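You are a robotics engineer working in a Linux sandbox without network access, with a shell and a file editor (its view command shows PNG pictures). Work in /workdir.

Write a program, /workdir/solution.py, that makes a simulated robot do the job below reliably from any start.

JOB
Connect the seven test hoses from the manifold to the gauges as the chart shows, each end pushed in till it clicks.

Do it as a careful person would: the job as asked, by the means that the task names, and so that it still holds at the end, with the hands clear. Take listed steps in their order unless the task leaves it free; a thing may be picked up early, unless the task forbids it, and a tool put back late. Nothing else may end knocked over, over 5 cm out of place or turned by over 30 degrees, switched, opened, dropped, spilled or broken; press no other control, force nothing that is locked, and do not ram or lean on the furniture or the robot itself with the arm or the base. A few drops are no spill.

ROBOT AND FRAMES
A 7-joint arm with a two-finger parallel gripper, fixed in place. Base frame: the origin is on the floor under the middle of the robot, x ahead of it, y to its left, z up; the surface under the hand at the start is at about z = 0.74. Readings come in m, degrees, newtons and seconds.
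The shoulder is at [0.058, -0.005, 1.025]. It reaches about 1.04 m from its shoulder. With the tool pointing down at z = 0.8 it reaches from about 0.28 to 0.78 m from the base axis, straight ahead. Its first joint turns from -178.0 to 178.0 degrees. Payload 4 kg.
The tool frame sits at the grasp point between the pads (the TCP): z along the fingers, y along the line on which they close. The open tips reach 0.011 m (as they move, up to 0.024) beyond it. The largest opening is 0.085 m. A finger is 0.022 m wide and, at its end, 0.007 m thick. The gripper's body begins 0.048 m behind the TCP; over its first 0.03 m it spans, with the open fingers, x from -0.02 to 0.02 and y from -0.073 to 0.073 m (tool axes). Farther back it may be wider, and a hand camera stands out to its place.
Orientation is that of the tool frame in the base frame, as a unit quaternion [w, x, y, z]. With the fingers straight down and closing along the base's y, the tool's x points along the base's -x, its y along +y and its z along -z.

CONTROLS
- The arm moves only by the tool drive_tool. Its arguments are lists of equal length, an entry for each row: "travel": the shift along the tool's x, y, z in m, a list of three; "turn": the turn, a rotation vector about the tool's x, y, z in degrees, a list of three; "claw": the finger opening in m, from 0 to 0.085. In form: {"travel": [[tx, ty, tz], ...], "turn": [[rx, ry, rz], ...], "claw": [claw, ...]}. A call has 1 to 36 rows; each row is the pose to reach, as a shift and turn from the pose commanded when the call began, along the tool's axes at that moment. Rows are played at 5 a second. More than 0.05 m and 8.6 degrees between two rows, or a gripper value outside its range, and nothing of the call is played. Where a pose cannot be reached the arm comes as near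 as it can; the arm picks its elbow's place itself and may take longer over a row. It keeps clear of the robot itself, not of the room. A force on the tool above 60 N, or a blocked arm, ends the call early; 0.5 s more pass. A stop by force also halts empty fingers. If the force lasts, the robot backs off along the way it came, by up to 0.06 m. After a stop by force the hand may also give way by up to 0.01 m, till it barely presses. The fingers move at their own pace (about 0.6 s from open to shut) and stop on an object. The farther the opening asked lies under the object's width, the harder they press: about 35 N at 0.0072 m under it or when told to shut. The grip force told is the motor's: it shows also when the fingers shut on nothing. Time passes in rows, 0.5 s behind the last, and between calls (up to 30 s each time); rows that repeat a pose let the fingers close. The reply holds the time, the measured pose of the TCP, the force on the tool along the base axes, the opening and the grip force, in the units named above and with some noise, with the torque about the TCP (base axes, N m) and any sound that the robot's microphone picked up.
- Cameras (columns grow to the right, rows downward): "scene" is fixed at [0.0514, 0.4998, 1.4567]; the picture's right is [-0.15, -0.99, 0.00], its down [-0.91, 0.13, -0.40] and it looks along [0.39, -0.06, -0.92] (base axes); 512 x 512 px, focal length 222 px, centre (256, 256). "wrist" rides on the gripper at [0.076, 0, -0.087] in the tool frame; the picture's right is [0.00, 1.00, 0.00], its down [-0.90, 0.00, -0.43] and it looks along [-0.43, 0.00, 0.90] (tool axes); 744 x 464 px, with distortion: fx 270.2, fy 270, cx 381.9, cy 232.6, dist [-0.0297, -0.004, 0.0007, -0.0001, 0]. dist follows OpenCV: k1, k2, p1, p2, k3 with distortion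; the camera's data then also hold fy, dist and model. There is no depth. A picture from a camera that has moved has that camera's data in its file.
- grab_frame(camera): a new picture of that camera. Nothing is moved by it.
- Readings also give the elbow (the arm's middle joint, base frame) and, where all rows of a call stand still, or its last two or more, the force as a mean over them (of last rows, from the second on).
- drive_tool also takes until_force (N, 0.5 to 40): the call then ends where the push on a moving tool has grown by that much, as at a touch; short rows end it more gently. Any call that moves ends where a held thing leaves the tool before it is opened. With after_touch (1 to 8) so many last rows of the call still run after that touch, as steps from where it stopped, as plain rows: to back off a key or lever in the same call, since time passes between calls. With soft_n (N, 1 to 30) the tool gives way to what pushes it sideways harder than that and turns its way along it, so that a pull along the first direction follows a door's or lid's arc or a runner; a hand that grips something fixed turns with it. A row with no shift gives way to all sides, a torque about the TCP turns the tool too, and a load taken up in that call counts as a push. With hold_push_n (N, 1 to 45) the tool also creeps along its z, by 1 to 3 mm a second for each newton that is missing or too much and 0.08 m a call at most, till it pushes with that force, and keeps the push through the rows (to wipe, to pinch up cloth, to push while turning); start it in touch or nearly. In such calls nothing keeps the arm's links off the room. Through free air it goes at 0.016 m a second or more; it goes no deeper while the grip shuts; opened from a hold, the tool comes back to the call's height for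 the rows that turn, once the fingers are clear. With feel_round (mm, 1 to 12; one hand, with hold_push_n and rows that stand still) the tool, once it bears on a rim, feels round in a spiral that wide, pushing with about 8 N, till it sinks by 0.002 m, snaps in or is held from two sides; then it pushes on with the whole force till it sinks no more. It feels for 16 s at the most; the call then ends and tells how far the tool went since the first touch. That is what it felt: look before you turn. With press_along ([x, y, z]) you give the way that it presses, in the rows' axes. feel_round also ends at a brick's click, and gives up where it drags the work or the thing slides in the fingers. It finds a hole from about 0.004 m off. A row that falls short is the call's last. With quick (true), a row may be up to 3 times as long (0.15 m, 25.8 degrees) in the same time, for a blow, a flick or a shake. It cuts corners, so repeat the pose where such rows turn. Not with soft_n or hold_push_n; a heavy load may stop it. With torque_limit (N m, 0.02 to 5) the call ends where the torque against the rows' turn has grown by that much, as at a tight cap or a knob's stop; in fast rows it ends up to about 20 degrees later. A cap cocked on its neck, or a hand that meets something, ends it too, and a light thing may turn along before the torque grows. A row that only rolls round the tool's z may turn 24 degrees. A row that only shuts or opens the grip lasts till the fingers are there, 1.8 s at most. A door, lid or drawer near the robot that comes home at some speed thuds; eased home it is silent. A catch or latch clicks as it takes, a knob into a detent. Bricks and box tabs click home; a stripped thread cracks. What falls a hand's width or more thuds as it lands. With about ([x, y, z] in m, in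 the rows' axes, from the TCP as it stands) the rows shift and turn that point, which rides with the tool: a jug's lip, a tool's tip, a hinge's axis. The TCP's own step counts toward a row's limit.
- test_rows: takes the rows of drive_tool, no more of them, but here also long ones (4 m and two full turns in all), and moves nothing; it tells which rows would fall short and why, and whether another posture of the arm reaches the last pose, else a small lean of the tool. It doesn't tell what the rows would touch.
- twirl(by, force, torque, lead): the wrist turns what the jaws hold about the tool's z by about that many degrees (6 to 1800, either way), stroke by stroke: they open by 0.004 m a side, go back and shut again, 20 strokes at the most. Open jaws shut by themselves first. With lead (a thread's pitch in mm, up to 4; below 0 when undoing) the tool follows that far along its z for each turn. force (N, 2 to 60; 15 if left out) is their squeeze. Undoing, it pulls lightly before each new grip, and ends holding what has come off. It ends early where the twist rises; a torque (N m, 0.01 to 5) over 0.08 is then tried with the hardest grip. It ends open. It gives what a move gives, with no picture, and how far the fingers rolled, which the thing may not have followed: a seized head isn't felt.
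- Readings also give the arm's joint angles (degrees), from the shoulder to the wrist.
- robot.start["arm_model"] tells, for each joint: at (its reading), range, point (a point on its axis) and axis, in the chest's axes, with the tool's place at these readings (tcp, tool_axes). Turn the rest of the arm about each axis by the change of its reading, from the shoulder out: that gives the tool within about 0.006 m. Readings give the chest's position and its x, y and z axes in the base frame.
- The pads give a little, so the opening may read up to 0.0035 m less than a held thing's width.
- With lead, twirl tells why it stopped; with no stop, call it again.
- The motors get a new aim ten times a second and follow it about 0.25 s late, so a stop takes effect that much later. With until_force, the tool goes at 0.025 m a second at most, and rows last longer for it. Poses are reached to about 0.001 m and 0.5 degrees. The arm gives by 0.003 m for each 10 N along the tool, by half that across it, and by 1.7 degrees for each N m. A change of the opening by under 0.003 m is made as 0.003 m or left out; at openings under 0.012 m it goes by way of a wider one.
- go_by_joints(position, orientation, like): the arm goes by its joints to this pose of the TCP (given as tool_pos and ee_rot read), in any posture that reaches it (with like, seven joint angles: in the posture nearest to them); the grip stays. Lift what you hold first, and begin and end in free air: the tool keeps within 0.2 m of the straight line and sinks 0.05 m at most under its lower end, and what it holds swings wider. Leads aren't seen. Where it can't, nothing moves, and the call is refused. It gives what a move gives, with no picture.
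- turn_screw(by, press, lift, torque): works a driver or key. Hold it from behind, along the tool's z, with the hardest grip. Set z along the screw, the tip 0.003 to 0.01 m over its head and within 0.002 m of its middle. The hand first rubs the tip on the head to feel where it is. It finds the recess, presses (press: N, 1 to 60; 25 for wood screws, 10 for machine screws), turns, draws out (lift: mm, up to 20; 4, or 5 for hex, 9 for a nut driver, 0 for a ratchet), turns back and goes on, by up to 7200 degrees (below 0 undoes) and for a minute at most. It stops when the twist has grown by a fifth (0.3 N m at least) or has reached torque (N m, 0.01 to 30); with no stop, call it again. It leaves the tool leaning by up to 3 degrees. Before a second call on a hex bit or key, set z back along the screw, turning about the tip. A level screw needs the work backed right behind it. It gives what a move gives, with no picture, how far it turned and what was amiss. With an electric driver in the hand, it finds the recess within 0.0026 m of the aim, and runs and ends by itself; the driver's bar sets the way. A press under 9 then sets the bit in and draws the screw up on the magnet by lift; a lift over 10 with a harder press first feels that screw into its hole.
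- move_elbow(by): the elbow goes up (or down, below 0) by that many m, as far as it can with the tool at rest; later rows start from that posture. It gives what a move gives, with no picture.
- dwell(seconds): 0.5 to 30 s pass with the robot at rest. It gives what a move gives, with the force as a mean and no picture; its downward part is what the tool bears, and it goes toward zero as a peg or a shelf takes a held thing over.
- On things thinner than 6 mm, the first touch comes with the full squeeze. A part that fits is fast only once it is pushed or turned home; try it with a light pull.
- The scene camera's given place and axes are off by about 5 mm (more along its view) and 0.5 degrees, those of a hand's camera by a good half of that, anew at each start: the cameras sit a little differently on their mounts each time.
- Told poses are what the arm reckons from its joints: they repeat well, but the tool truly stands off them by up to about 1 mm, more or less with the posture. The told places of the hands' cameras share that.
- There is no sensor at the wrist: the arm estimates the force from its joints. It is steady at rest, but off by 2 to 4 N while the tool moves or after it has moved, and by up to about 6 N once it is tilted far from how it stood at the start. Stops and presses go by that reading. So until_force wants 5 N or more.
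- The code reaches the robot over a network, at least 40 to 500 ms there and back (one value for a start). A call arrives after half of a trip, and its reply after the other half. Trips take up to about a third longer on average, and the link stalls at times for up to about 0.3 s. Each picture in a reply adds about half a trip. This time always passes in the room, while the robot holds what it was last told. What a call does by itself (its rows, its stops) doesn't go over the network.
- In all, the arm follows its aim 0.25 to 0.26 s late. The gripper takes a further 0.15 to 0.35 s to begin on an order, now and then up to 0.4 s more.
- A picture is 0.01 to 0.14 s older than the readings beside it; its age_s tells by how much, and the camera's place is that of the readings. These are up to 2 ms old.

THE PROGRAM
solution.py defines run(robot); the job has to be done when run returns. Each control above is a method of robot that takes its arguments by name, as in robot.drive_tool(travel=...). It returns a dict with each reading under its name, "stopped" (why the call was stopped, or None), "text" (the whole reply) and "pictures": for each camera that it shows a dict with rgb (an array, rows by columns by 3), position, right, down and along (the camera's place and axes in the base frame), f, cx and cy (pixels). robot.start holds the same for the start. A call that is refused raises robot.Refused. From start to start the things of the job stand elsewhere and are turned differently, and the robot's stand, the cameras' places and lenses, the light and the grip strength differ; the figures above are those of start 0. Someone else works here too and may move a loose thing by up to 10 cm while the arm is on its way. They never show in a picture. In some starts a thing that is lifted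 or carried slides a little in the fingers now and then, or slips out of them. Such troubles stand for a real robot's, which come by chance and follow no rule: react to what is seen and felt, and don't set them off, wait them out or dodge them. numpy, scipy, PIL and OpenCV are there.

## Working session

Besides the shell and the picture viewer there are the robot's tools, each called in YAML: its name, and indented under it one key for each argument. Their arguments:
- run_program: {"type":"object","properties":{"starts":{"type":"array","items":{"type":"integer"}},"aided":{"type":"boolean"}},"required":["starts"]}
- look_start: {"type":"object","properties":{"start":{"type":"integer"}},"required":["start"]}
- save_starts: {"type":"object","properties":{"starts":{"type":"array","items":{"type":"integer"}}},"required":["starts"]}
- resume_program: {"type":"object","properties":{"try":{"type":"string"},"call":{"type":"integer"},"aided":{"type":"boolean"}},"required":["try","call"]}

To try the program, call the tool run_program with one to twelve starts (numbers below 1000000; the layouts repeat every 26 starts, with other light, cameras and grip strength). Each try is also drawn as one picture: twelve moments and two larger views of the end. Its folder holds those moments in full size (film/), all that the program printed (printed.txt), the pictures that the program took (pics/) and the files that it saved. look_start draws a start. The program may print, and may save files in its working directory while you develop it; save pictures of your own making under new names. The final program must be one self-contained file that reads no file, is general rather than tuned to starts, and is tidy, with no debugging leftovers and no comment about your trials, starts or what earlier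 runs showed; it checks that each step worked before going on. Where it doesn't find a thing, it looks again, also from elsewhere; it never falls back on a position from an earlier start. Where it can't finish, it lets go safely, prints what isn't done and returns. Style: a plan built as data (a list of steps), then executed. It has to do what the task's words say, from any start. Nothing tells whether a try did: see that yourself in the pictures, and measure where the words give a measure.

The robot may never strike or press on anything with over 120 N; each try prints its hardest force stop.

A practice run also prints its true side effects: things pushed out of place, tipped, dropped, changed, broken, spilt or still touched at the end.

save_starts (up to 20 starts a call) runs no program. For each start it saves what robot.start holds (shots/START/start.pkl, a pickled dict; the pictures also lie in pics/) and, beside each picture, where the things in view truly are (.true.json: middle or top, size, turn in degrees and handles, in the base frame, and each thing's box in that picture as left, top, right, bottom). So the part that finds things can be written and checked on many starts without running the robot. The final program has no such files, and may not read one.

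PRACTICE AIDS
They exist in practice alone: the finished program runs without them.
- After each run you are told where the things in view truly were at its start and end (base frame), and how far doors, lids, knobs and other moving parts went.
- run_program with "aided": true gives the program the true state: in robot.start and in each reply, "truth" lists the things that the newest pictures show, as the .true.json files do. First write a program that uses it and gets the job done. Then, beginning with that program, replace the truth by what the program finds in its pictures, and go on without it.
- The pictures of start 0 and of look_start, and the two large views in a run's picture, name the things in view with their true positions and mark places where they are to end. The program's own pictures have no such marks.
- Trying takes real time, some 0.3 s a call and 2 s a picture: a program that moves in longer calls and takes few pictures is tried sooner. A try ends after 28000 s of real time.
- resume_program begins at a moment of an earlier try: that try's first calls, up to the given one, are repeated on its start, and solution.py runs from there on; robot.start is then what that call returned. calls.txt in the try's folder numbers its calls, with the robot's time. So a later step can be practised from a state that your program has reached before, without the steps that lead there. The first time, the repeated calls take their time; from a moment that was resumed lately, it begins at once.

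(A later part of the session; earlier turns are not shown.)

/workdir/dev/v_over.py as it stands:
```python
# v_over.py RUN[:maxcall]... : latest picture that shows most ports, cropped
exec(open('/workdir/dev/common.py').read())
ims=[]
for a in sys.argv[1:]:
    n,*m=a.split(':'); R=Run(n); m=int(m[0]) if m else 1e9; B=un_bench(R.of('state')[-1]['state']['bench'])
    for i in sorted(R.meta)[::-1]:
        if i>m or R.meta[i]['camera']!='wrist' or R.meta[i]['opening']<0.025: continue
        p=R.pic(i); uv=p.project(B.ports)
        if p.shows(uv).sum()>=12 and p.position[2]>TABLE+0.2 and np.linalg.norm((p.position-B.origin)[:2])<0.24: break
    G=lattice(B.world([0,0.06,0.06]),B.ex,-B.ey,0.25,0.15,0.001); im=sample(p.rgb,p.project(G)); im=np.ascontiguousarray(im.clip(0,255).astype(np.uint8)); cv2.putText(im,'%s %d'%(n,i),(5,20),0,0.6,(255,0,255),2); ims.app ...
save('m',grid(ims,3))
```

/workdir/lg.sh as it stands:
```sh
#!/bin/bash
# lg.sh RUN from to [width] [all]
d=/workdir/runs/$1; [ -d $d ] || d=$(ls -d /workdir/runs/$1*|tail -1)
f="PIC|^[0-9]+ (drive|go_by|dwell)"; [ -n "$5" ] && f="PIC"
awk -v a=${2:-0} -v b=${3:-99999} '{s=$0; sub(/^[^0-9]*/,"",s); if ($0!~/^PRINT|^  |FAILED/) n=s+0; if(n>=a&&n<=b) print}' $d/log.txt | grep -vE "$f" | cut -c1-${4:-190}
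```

```bash
cd /workdir; f() { ./lg.sh $1 $2 $3 150 | grep -E "locate|grasp|resting|carry|PRINT|=====" | sed 's/< //; s/ [0-9.]*s / /; s/depth 0.0 //; s/ flip 1//' | sed 's/ T(.*//' ; }; f 032_start0 479 590; f 032_start11 402 540
```

```text
===== 479 t=1132 clear the way for the orange hose
484 locate green 2 pics r3.05 (-240.0 103.6 6.7) az22 el-2 s0.87 | (-252.6 143.2 5.9) az22 el2 s0.84
484 plug_grasp cost 2.8 (-240.0 103.6 7.5) az22 el0 s0.87 tilt 0 roll -8 claw 28
484 hose_grasp cost 2.6 (-396.4 43.5 5.0) az179 el2 s0.00 tilt 20 roll 0 depth -1.0 claw 45 along 0.144
490 resting_place (377.7 -62.2 7.5) az-52 el0 s1.00
> 490 carry (-241 103 202) (-250 103 35)h (-245 12 35)h (-240 -80 35)h (-89 -80 35)h (62 -80 35)h (213 -80 35)h (213 35 35)h (213 150 25)h (213 150 -2
===== 506 t=1189 plug in one end of the orange hose
512 locate orange 2 pics r3.15 (-173.1 25.9 7.7) az-64 el-4 s0.92 | (-212.5 4.7 7.0) az-64 el-4 s0.83 
512 plug_grasp cost 2.9 (-212.5 4.7 7.5) az-64 el0 s0.83 tilt 0 roll -8 claw 28
512 hose_grasp cost 1.1 (-258.3 105.5 4.9) az-58 el-2 s0.00 tilt -20 roll 0 depth -1.0 claw 45 flip -1 along 0.252
518 resting_place (-288.0 -38.7 7.5) az-142 el0 s1.00
526 locate orange 2 pics r2.89 (-285.3 -33.7 8.2) az-91 el6 s0.79 | (-176.1 25.4 10.2) az-66 el9 s0.80 
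526 plug_grasp cost 2.2 (-285.3 -33.7 7.5) az-91 el0 s0.79 tilt 10 roll 0 claw 28
532 resting_place (-295.2 1.6 7.5) az-152 el0 s1.00
540 locate orange 2 pics r1.91 (-294.3 1.7 7.4) az-108 el1 s0.78 
540 plug_grasp cost 2.4 (-294.3 1.7 7.5) az-108 el0 s0.78 tilt 0 roll 0 claw 28
546 resting_place (-303.5 -33.2 7.5) az177 el0 s1.00
554 locate orange 2 pics r2.90 (-186.4 25.6 7.1) az-43 el3 s0.84 | (-324.1 -21.8 7.2) az-122 el2 s0.78 
554 plug_grasp cost 2.4 (-324.1 -21.8 7.5) az-122 el0 s0.78 tilt 0 roll 0 claw 28
560 resting_place (-334.7 -38.8 7.5) az-153 el0 s1.00
PRINT plug in one end of the orange hose: no plug of the orange hose can be taken
570 locate orange 2 pics r2.99 (-334.6 -39.2 7.4) az-121 el2 s0.82 | (-184.2 25.3 6.5) az-41 el-1 s0.90 
570 plug_grasp cost 2.4 (-334.6 -39.2 7.5) az-121 el0 s0.82 tilt 10 roll 0 claw 28
576 resting_place (-299.2 -29.7 7.5) az-151 el0 s1.00
584 locate orange 2 pics r2.93 (-299.4 -28.9 6.9) az-141 el-3 s0.80 | (-179.9 -38.4 8.8) az-77 el5 s0.81 
584 plug_grasp cost 0.2 (-299.4 -28.9 7.5) az-141 el0 s0.80 tilt 45 roll 0 claw 28
> 589 carry (-300 -29 202) (-300 -29 35)h (-240 -80 35)h (-80 -80 35)h (80 -80 35)h (240 -80 35)h (310 0 25)h (310 0 -20)h (178 0 205)
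===== 402 t=791 clear the way for the yellow hose
===== 402 t=791 plug in one end of the yellow hose
406 locate yellow 2 pics r2.98 (242.1 207.6 6.8) az-165 el2 s0.79 | (252.0 168.1 9.0) az-166 el1 s0.80
406 plug_grasp cost 3.6 (252.0 168.1 7.5) az-166 el0 s0.80 tilt 0 roll 16 depth -1.2 claw 23
406 hose_grasp cost 1.7 (393.3 201.8 6.0) az-156 el-6 s0.00 tilt -40 roll 0 depth -1.0 claw 45 flip -1 along 0.216
412 resting_place (311.4 65.7 7.5) az149 el0 s1.00
420 locate yellow 2 pics r3.02 (284.3 183.4 6.7) az165 el-0 s0.86 | (301.9 67.2 6.9) az-165 el0 s0.78
420 plug_grasp cost 3.0 (301.9 67.2 7.5) az-165 el0 s0.78 tilt 10 roll 8 depth -1.2 claw 28
426 resting_place (297.1 47.7 7.5) az150 el0 s1.00
434 locate yellow 2 pics r2.98 (295.5 50.0 8.7) az-169 el1 s0.77 | (285.5 183.4 6.6) az162 el-0 s0.88
434 plug_grasp cost 2.2 (295.5 50.0 7.5) az-169 el0 s0.77 tilt 10 roll 0 claw 28
440 resting_place (279.5 38.9 7.5) az149 el0 s1.00
448 locate yellow 2 pics r3.00 (280.3 39.8 7.2) az-165 el-1 s0.75 | (287.0 183.9 7.5) az163 el2 s0.86
448 plug_grasp cost 2.2 (280.3 39.8 7.5) az-165 el0 s0.75 tilt 10 roll 0 claw 28
PRINT plug in one end of the yellow hose: the fingers did not get hold of the yellow hose
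459 locate yellow 2 pics r3.02 (287.2 184.6 6.0) az162 el1 s0.91 | (284.4 31.8 6.1) az-158 el1 s0.78
459 plug_grasp cost 2.2 (284.4 31.8 7.5) az-158 el0 s0.78 tilt 10 roll 0 claw 28
465 resting_place (265.3 32.0 7.5) az157 el0 s1.00
473 locate yellow 2 pics r3.02 (288.1 184.9 7.0) az163 el-3 s0.88 | (267.0 32.0 6.6) az-161 el1 s0.75
473 plug_grasp cost 2.2 (267.0 32.0 7.5) az-161 el0 s0.75 tilt 10 roll 0 claw 28
479 resting_place (285.1 0.6 7.5) az153 el0 s1.00
487 locate yellow 2 pics r3.01 (288.6 -2.3 7.5) az-152 el-1 s0.75 | (290.8 186.0 7.0) az159 el0 s0.88
487 plug_grasp cost 2.2 (288.6 -2.3 7.5) az-152 el0 s0.75 tilt 20 roll 0 claw 28
493 resting_place (329.3 38.2 7.5) az148 el0 s1.00
501 locate yellow 2 pics r2.98 (322.9 38.4 8.6) az-165 el2 s0.72 | (295.8 181.7 6.9) az162 el-1 s0.87
501 plug_grasp cost 2.4 (322.9 38.4 7.5) az-165 el0 s0.72 tilt 10 roll 0 claw 28
507 resting_place (312.9 21.4 7.5) az151 el0 s1.00
PRINT plug in one end of the yellow hose: no plug of the yellow hose can be taken
517 locate yellow 2 pics r2.96 (296.5 181.3 6.7) az160 el1 s0.85 | (309.6 21.7 6.9) az-163 el-1 s0.73
517 plug_grasp cost 2.2 (309.6 21.7 7.5) az-163 el0 s0.73 tilt 10 roll 0 claw 28
517 hose_grasp cost 1.3 (428.5 69.6 5.5) az-155 el-1 s0.00 tilt -20 roll 0 depth -1.0 claw 45 flip -1 along 0.234
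523 resting_place (236.8 17.6 7.5) az160 el0 s1.00
> 523 carry (428 69 152) (428 69 35)h (428 -52 25)h (428 -52 -20)h (313 -10 124)
537 locate yellow 2 pics r2.83 (423.7 -44.2 6.8) az-41 el2 s0.80 | (297.8 57.7 8.4) az117 el7 s0.76
537 plug_grasp cost 0.2 (423.7 -44.2 7.5) az-41 el0 s0.80 tilt 45 roll 0 claw 28
```

```bash
cd /workdir && f() { ./lg.sh $1 $2 $3 150 | grep -E "grasp|resting|PRINT|=====|combing" | sed 's/< //; s/ [0-9.]*s / /; s/depth 0.0 //; s/ flip 1//' | sed 's/ T(.*//' ; }; f 032_start2 429 590;  f 032_start20 257 400; f 032_start17 609 780
```

```text
===== 429 t=977 plug in both ends of the orange hose
434 plug_grasp cost 3.0 (-89.6 -55.6 7.5) az98 el0 s0.89 tilt 0 roll 0 claw 28
434 hose_grasp cost 2.0 (-75.7 -114.3 8.2) az125 el7 s0.00 tilt -20 roll 0 depth -1.0 claw 45 along 0.3
440 resting_place (-74.2 -112.0 7.5) az-172 el0 s1.00
448 plug_grasp cost 2.7 (-65.6 -112.6 8.5) az137 el-9 s0.85 tilt 0 roll 0 claw 28
454 resting_place (-96.9 -94.7 7.5) az-179 el0 s1.00
462 plug_grasp cost 2.5 (-93.2 -95.7 7.5) az134 el0 s0.90 tilt -10 roll 0 claw 28
468 resting_place (-83.2 -111.8 7.5) az-167 el0 s1.00
476 plug_grasp cost 2.7 (-79.0 -112.5 7.9) az144 el-8 s0.79 tilt 0 roll 0 claw 28
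482 resting_place (-95.4 -102.2 7.5) az-172 el0 s1.00
PRINT plug in both ends of the orange hose: no plug of the orange hose can be taken
492 plug_grasp cost 2.5 (-93.3 -105.3 7.5) az150 el0 s0.84 tilt -10 roll 0 claw 28
492 hose_grasp cost 1.7 (53.9 -111.8 4.1) az-146 el-4 s0.00 tilt 20 roll 0 depth -1.0 claw 45 along 0.192
498 resting_place (-58.5 -94.6 7.5) az-180 el0 s1.00
506 plug_grasp cost 2.6 (-57.9 -99.0 7.5) az140 el0 s0.85 tilt -10 roll 0 claw 28
512 resting_place (-63.0 -118.6 7.5) az-176 el0 s1.00
520 plug_grasp cost 2.5 (-61.0 -121.2 8.9) az155 el-8 s0.81 tilt -10 roll 0 claw 28
526 resting_place (-51.9 -103.6 7.5) az-174 el0 s1.00
534 plug_grasp cost 2.7 (-55.8 -109.0 8.4) az141 el-8 s0.82 tilt 0 roll 0 claw 28
540 resting_place (-92.6 -108.6 7.5) az-176 el0 s1.00
PRINT plug in both ends of the orange hose: no plug of the orange hose can be taken
550 plug_grasp cost 2.7 (-89.7 -112.0 8.0) az156 el-8 s0.79 tilt 0 roll 0 claw 28
550 hose_grasp cost 1.8 (59.2 -111.4 3.7) az-142 el-6 s0.00 tilt 20 roll 0 depth -1.0 claw 45 along 0.192
555 combing_line (193.3 37.7 25.9)(298.8 146.4 25.9)
567 plug_grasp cost 10.2 (102.7 79.8 23.1) az-173 el18 s0.86 tilt -10 roll 16 claw 23
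567 hose_grasp cost 0.3 (208.1 17.8 39.9) az23 el-47 s0.00 tilt 0 roll 0 depth 14.0 claw 45 along 0.156
572 combing_line (193.3 37.7 25.9)(341.2 -44.1 25.9)
584 plug_grasp cost 1.6 (227.0 49.4 7.5) az113 el0 s0.77 tilt 45 roll -8 depth -1.2 claw 23
===== 257 t=468 plug in both ends of the yellow hose
274 plug_grasp none
274 hose_grasp cost 0.3 (12.9 -109.0 85.9) az-73 el11 s0.00 tilt 0 roll 0 depth 14.0 claw 45 flip -1 along 0.156
279 combing_line (6.3 -61.4 25.9)(194.5 -87.5 25.9)
303 plug_grasp none
303 hose_grasp cost 0.6 (13.2 -114.6 59.7) az-59 el-8 s0.00 tilt 20 roll 0 depth 14.0 claw 45 flip -1 along 0.156
308 combing_line (6.3 -61.4 25.9)(194.5 -87.5 25.9)
320 plug_grasp cost 2.5 (213.2 -105.4 7.5) az6 el0 s0.76 tilt -10 roll 0 claw 28
326 resting_place (99.5 -136.5 7.5) az-9 el0 s1.00
335 plug_grasp cost 3.2 (102.9 -137.5 7.5) az3 el0 s0.78 tilt -10 roll 0 claw 28
341 resting_place (119.7 -106.7 7.5) az1 el0 s1.00
PRINT plug in both ends of the yellow hose: no plug of the yellow hose can be taken
351 plug_grasp cost 2.6 (121.3 -105.2 7.5) az14 el0 s0.80 tilt -10 roll 0 claw 28
351 hose_grasp cost 0.5 (16.9 -137.5 29.5) az20 el-43 s0.00 tilt 0 roll 0 depth 14.0 claw 45 along 0.24600000000000002
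357 resting_place (119.9 -105.9 7.5) az-1 el0 s1.00
365 plug_grasp cost 2.6 (121.4 -103.4 7.5) az14 el0 s0.83 tilt -10 roll 0 claw 28
371 resting_place (85.2 -113.4 7.5) az-1 el0 s1.00
379 plug_grasp cost 3.0 (87.2 -114.1 7.5) az8 el0 s0.77 tilt -10 roll 0 claw 28
385 resting_place (70.7 -124.3 7.5) az-8 el0 s1.00
393 plug_grasp cost 2.7 (72.5 -126.3 7.5) az1 el0 s0.80 tilt 56 roll 0 claw 28
===== 609 t=1165 plug in both ends of the orange hose
613 plug_grasp cost 1.6 (236.5 -69.6 7.5) az-53 el0 s0.82 tilt 35 roll 8 depth -1.2 claw 23
619 resting_place (231.5 -89.4 7.5) az-9 el0 s1.00
628 plug_grasp cost 1.6 (231.4 -86.4 7.5) az-56 el0 s0.83 tilt 35 roll 8 depth -1.2 claw 23
634 resting_place (217.9 -99.5 7.5) az-11 el0 s1.00
643 plug_grasp cost 1.7 (219.9 -99.7 7.5) az-59 el0 s0.82 tilt 35 roll 8 depth -1.2 claw 23
649 resting_place (236.7 -89.9 7.5) az-13 el0 s1.00
658 plug_grasp cost 2.2 (235.9 -87.0 7.5) az-51 el0 s0.80 tilt 35 roll 8 depth -1.2 claw 23
664 resting_place (252.7 -77.4 7.5) az-6 el0 s1.00
PRINT plug in both ends of the orange hose: no plug of the orange hose can be taken
675 plug_grasp cost 2.1 (249.2 -74.1 7.5) az-45 el0 s0.84 tilt 20 roll 0 claw 28
681 resting_place (231.0 -105.4 7.5) az-14 el0 s1.00
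689 plug_grasp cost 1.6 (227.2 -101.1 7.5) az-57 el0 s0.83 tilt 35 roll 8 depth -1.2 claw 23
695 resting_place (237.0 -118.7 7.5) az-11 el0 s1.00
704 plug_grasp cost 1.6 (227.8 -103.2 7.5) az-58 el0 s0.82 tilt 35 roll 8 depth -1.2 claw 23
710 resting_place (227.4 -103.0 7.5) az-12 el0 s1.00
719 plug_grasp cost 1.6 (228.6 -101.0 7.5) az-56 el0 s0.82 tilt 35 roll 8 depth -1.2 claw 23
725 resting_place (278.8 -71.8 7.5) az19 el0 s1.00
PRINT plug in both ends of the orange hose: no plug of the orange hose can be taken
735 plug_grasp cost 1.5 (268.8 -70.7 7.5) az-32 el0 s0.80 tilt 35 roll 0 claw 23
735 hose_grasp cost 0.9 (177.5 54.0 34.0) az-86 el-47 s0.00 tilt 40 roll 0 depth 14.0 claw 45 flip -1 along 0.192
741 combing_line (50.1 -69.4 25.9)(-156.2 -66.5 25.9)
PRINT plug in both ends of the orange hose: the arm was stopped on its way
760 plug_grasp cost 0.8 (123.0 -87.0 12.8) az-107 el-23 s0.73 tilt 35 roll 0 claw 28
767 resting_place (-73.9 -87.8 7.5) az177 el0 s1.00
775 plug_grasp cost 0.3 (23.5 -72.9 11.4) az-161 el-20 s0.73 tilt 45 roll 0 claw 23
```

```bash
cd /workdir; export OMP_NUM_THREADS=1; python3 dev/v_over.py 032_start5 032_start11 032_start20 032_start12 032_start0:980 032_start22:1121 032_start21:900 032_start14:1210 032_start8:1045
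```

```text
(no output)
```

View /workdir/v/m.png

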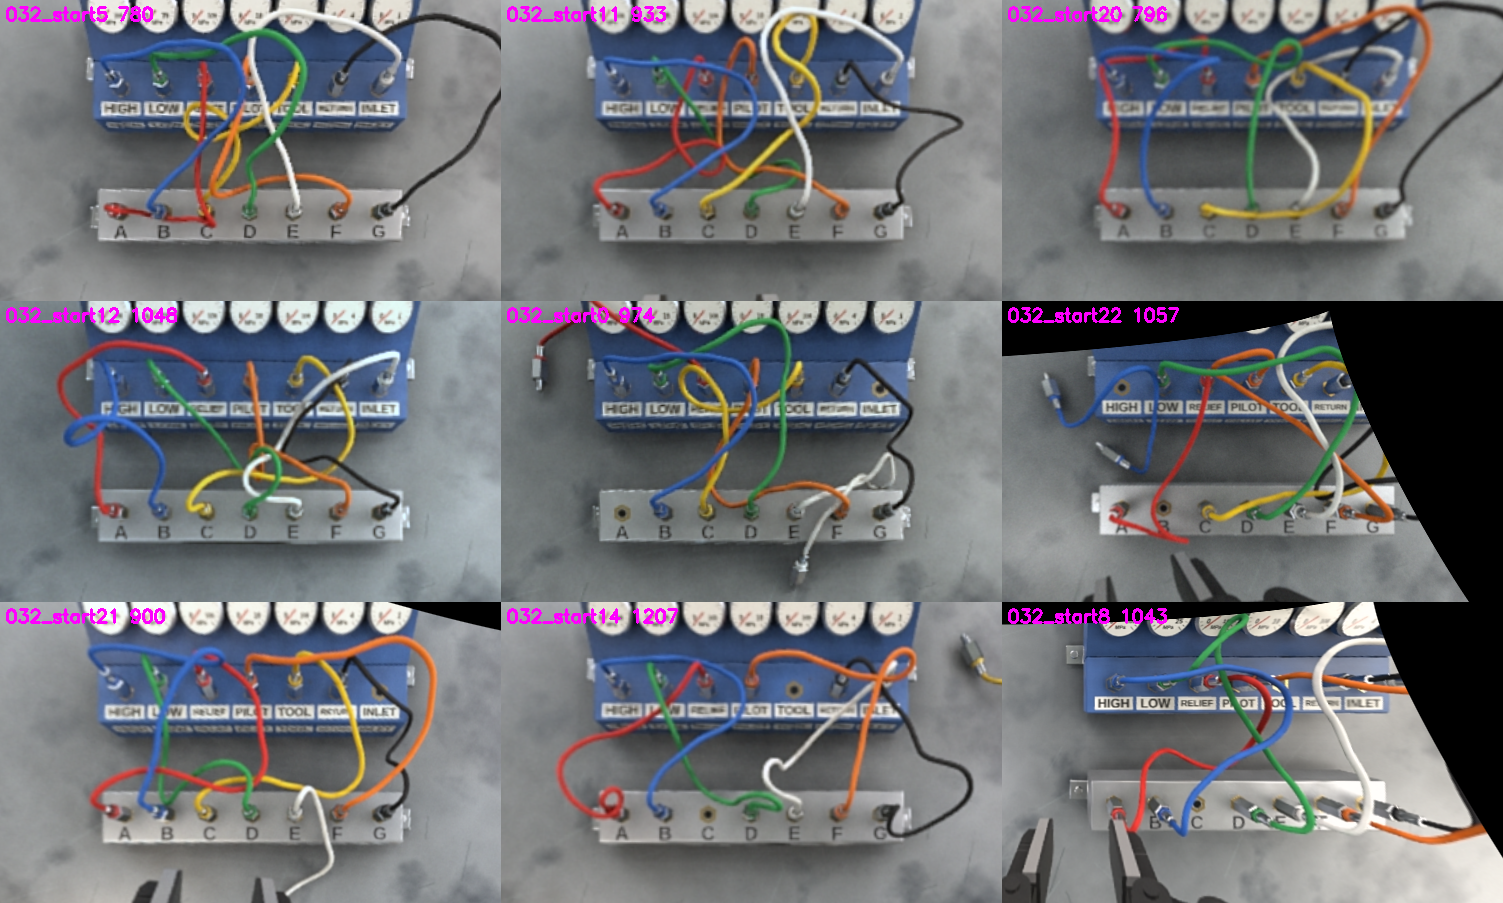

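```bash
cd /workdir; wc -l src/*; cat src/a_base.py src/b_arm.py
```

```text
  125 src/a_base.py
  182 src/b_arm.py
   86 src/c_picture.py
  116 src/d_bench.py
  229 src/e1_hose.py
   52 src/e2_grasp.py
  126 src/f_room.py
   94 src/g_motion.py
  163 src/h_finder.py
  304 src/i_hands.py
  216 src/j_plugger.py
  129 src/k_job.py
 1822 total
"""Connect the seven test hoses from the manifold to the gauges as the chart shows.

The bench frame has its origin on the table under the manifold's middle port,
x along the ports from A to G, y toward the gauges and z up.
"""
from collections import namedtuple
from functools import partial
from itertools import product

import cv2
import numpy as np
from scipy import ndimage, optimize, spatial
from scipy.spatial.transform import Rotation

TABLE = 0.74
PORT_HEIGHT = 0.042
PORT_PITCH = 0.045
GAUGE_ROW = 0.13
TABLE_EDGE = -0.165
HOSE_LENGTH = 0.336
MAST = np.array([-0.053, 0.177, 1.52])
HUES = {"red": 3, "orange": 28, "yellow": 71, "green": 142, "blue": 245}

# The chart: for each hose, its manifold port and its gauge.
CHART = {"red": ("A", "RELIEF"), "blue": ("B", "HIGH"), "yellow": ("C", "TOOL"), "green": ("D", "LOW"),
         "white": ("E", "INLET"), "orange": ("F", "PILOT"), "black": ("G", "RETURN")}
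PORTS = [*"ABCDEFG", "HIGH", "LOW", "RELIEF", "PILOT", "TOOL", "RETURN", "INLET"]
ENDS = {colour: [PORTS.index(name) for name in names] for colour, names in CHART.items()}

UP = np.array([0.0, 0.0, 1.0])
Pose = namedtuple("Pose", "p R")
Plug = namedtuple("Plug", "centre way score")
Hose = namedtuple("Hose", "points seen plugs")


class Setback(Exception):
    """A step did not work out and may be tried again."""


# ---------------------------------------------------------------- geometry

def unit(v):
    v = np.asarray(v, float)
    return v / np.maximum(np.linalg.norm(v, axis=-1, keepdims=True), 1e-12)


def dot(a, b):
    return (a * b).sum(-1)


def heading(angle):
    """Level unit vectors for angles in radians."""
    return np.stack([np.cos(angle), np.sin(angle), np.zeros_like(angle)], -1)


def at_height(points, height):
    """Points moved up or down to a height over the table."""
    return points * [1, 1, 0] + (TABLE + height) * UP


def turn(axis, degrees):
    return Rotation.from_rotvec(np.radians(degrees) * unit(axis)).as_matrix()


def frame(z, x):
    """Axes (as columns) with the given z, and x as near as can be to the given one."""
    z = unit(z)
    x = unit(x - z * dot(x, z)[..., None])
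    return np.stack([x, np.cross(z, x), np.broadcast_to(z, x.shape)], -1)


def shifted(pose, by):
    return Pose(pose.p + by, pose.R)


def between(a, b, step=0.04, degrees=8.0):
    """Poses from a (left out) to b, no farther apart than the given step and turn."""
    w = Rotation.from_matrix(a.R.T @ b.R).as_rotvec()
    n = int(np.ceil(max(np.linalg.norm(b.p - a.p) / step, np.degrees(np.linalg.norm(w)) / degrees, 0.5)))
    return [Pose(a.p + (b.p - a.p) * k / n, a.R @ Rotation.from_rotvec(w * k / n).as_matrix())
            for k in range(1, n + 1)]


def through(start, poses, step=0.04, degrees=8.0):
    rows = []
    for pose in poses:
        rows += between(rows[-1] if rows else start, pose, step, degrees)
    return rows


def pick_out(poses, k):
    return Pose(poses.p[k], poses.R[k])


def stacked(poses):
    return Pose(np.array([pose.p for pose in poses]), np.array([pose.R for pose in poses]))


def combinations(*choices):
    """Every combination of the choices, as one flat array for each."""
    return [values.ravel() for values in np.meshgrid(*choices)]


def over(value, limit):
    return np.maximum(value - limit, 0)


def curve(start, out, end, back):
    """Points on a smooth curve that leaves start by out and arrives at end against back."""
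    t = np.linspace(0, 1, 60)[:, None]
    return (1 - t) ** 3 * start + 3 * t * (1 - t) * ((1 - t) * (start + out) + t * (end + back)) + t ** 3 * end


def read_pose(reply):
    w, x, y, z = reply["ee_rot"]
    return Pose(np.array(reply["tool_pos"], float), Rotation.from_quat([x, y, z, w]).as_matrix())


def lattice(centre, ex, ey, half_x, half_y, step):
    """A grid of points in a plane, as rows along ey and columns along ex."""
    nx, ny = round(half_x / step), round(half_y / step)
    ys, xs = np.mgrid[-ny:ny + 1, -nx:nx + 1] * step
    return centre + xs[..., None] * ex + ys[..., None] * ey


# ---------------------------------------------------------------- the arm

class Kinematics:
    """The arm's joints, for many postures at once."""

    def __init__(self, start):
        model = start["arm_model"]
        axes, origin = np.array(start["chest axes"]).T, np.array(start["chest position"])
        self.zero = np.radians(model["at"])
        self.limit = np.radians(model["range"])
        self.points = np.array(model["point"]) @ axes.T + origin
        self.axes = unit(np.array(model["axis"]) @ axes.T)
        self.tool = Pose(axes @ model["tcp"] + origin, axes @ np.array(model["tool_axes"]).T)

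    def forward(self, q):
        R, t = np.broadcast_to(np.eye(3), (len(q), 3, 3)), np.zeros((len(q), 3))
        points, axes = [], []
        for i, (point, axis) in enumerate(zip(self.points, self.axes)):
            points.append(R @ point + t)
            axes.append(R @ axis)
            R = R @ Rotation.from_rotvec((q[:, i, None] - self.zero[i]) * axis).as_matrix()
            t = points[-1] - R @ point
        return R @ self.tool.p + t, R @ self.tool.R, np.stack(points, 1), np.stack(axes, 1)

    def mast_gap(self, q):
        """How far the arm's links stay from the mast on the pedestal and from its head."""
        tcp, _, points, _ = self.forward(q)
        corners = [points[:, 1], points[:, 3], points[:, 5], tcp]
        links = np.concatenate([np.linspace(a, b, 12) for a, b in zip(corners, corners[1:])])
        pole = np.linalg.norm((links - MAST)[..., :2], axis=-1) - 0.09
        return np.minimum(pole, np.linalg.norm(links - MAST - [0.04, 0, 0], axis=-1) - 0.125).min(0)

    def solve(self, p, R, margin=4.0):
        """Elbow-up postures for tool poses, and whether they reach them within the limits.

        Toward the mast, the elbow swivels so that the arm reaches around it.
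        """
        wrist = p - 0.31 * R[:, :, 2] - self.points[0]
        q = np.tile([0.0, 0.6, 0.0, 1.4, 0.0, 1.0, 0.0], (len(p), 1))
        bearing = np.arctan2(wrist[:, 1], wrist[:, 0])
        swivel = -np.clip(2 * (bearing - np.radians(80)), 0, np.radians(85))
        q[:, 0], q[:, 2] = bearing + swivel / 2, swivel
        axes = self.forward(q)[3]
        tool_z, forearm = R[:, :, 2], -axes[:, 4]
        hinge = unit(np.cross(forearm, tool_z))
        q[:, 4] = np.arctan2(dot(np.cross(axes[:, 5], hinge), axes[:, 4]), dot(axes[:, 5], hinge))
        q[:, 5] = np.arccos(np.clip(dot(forearm, tool_z), -1, 1))
        _, now, _, axes = self.forward(q)
        q[:, 6] = np.arctan2(dot(np.cross(now[:, :, 0], R[:, :, 0]), axes[:, 6]), dot(now[:, :, 0], R[:, :, 0]))
        low, high = (self.limit + np.radians([margin, -margin])).T
        low[3] = np.radians(12 + margin)
        for k in range(24):
            q = np.clip(q, low, high)
            tcp, now, points, axes = self.forward(q)
            error = np.hstack([p - tcp, 0.3 * Rotation.from_matrix(R @ now.transpose(0, 2, 1)).as_rotvec()])
            if k == 23:
                break
            J = np.concatenate([np.cross(axes, tcp[:, None] - points), 0.3 * axes], 2)
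            drift = np.zeros_like(q)
            drift[:, 2] = 0.3 * (swivel - q[:, 2]) * (k < 14)
            for _ in range(2):
                rest = error - np.einsum("nj,njk->nk", drift, J)
                gram = J.transpose(0, 2, 1) @ J + 2e-4 * np.eye(6)
                step = drift + (J @ np.linalg.solve(gram, rest[..., None]))[..., 0]
                free = ~(((q <= low) & (step < 0)) | ((q >= high) & (step > 0)))
                J, drift = J * free[..., None], drift * free
            q = q + step * np.minimum(1, 0.4 / np.maximum(abs(step).max(1, keepdims=True), 1e-9))
        return q, (np.linalg.norm(error, axis=1) < 0.002) & (abs(q[:, 2] - swivel) < np.radians(50)) & (self.mast_gap(q) > 0)


class Arm:
    """Moves the tool through poses given in the base frame and takes pictures."""

    def __init__(self, robot):
        self.robot = robot
        self.joints = Kinematics(robot.start)
        self.reply = robot.start
        self.aim = read_pose(robot.start)
        self.claw = 0.085
        self.clicks = self.pops = 0
        self.mount = np.zeros(6)
        self.balance = np.ones(3, np.float32)
        self.eyes = []
        self._note_eye(Picture(robot.start["pictures"]["wrist"]))

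    @property
    def pose(self):
        return read_pose(self.reply)

    @property
    def posture(self):
        return np.radians(self.reply["joint angles"])

    @property
    def force(self):
        return np.array(self.reply.get("mean force", self.reply["wrist_force"]))

    @property
    def opening(self):
        return self.reply["opening"]

    def _listen(self, reply):
        sounds = " ".join(line for line in reply["text"].splitlines() if line.startswith("heard"))
        self.clicks += "snap" in sounds or "click" in sounds
        self.pops += sounds.count("pop")
        if "pop" in sounds:
            self.aim = self.pose
            raise Setback("a plug was pulled out of its port")

    def _note(self, reply):
        self.reply = reply
        self._listen(reply)

    def _note_eye(self, picture):
        """Keep the hand camera's told pose in the tool frame, as a median over the pictures."""
        tool = self.pose
        self.eyes.append(np.c_[tool.R.T @ picture.told.R, tool.R.T @ (picture.told.p - tool.p)])
        eye = np.median(self.eyes, 0)
        self.eye = Pose(eye[:, 3], Rotation.from_matrix(eye[:, :3]).as_matrix())

    def _rows(self, rows):
        return {"travel": [(self.aim.R.T @ (row.p - self.aim.p)).tolist() for row in rows],
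                "turn": [Rotation.from_matrix(self.aim.R.T @ row.R).as_rotvec(degrees=True).tolist() for row in rows],
                "claw": [self.claw] * len(rows)}

    def move(self, *poses, claw=None, step=0.03, degrees=7.0, rest=0):
        """Go straight through the poses."""
        if claw is not None:
            self.claw = float(claw)
        rows = through(self.aim, poses or [self.aim], step, degrees)
        rows += rows[-1:] * rest
        while rows:
            part, rows = rows[:20], rows[20:]
            self._note(self.robot.drive_tool(**self._rows(part)))
            self.aim = part[-1]
            if self.reply["stopped"] or "out of reach" in self.reply["text"]:
                self.aim = self.pose
                raise Setback("the hand was stopped or fell short")

    def feel(self, shift, force, step):
        """Go straight by a shift, or till the hand meets something. Tells whether it did."""
        rows = between(self.aim, shifted(self.aim, shift), max(step, np.linalg.norm(shift) / 30))
        self._note(self.robot.drive_tool(**self._rows(rows), until_force=force))
        if "out of reach" in self.reply["text"]:
            self.aim = self.pose
            raise Setback("the hand fell short")
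        gone = unit(shift) * dot(self.pose.p - self.aim.p, unit(shift))
        self.aim = shifted(self.aim, gone) if self.reply["stopped"] else rows[-1]
        return bool(self.reply["stopped"])

    def swing(self, pose, posture):
        """Go to a pose in free air by the joints."""
        x, y, z, w = Rotation.from_matrix(pose.R).as_quat()
        try:
            self._note(self.robot.go_by_joints(position=pose.p.tolist(), orientation=[w, x, y, z],
                                               like=np.degrees(posture).tolist()))
        except self.robot.Refused:
            if min(pose.p[2], self.aim.p[2]) < TABLE + 0.14:
                raise Setback("the arm found no way to a pose") from None
            self.move(pose)
        self.aim = pose
        if self.reply["stopped"] or np.linalg.norm(self.pose.p - pose.p) > 0.005:
            self.aim = self.pose
            raise Setback("the arm was stopped on its way")

    def wait(self, seconds):
        self._note(self.robot.dwell(seconds=seconds))

    def look(self, camera="wrist"):
        reply = self.robot.grab_frame(camera=camera)
        self._listen(reply)
        picture = Picture(reply["pictures"][camera])
        if camera == "wrist":
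            self._note_eye(picture)
            axes = picture.told.R @ self.eye.R.T
            picture.tool = Pose(picture.told.p - axes @ self.eye.p, axes)
            picture.rgb *= self.balance
            picture.remount(self.mount)
            picture.hide_fingers(self.opening)
        return picture
```

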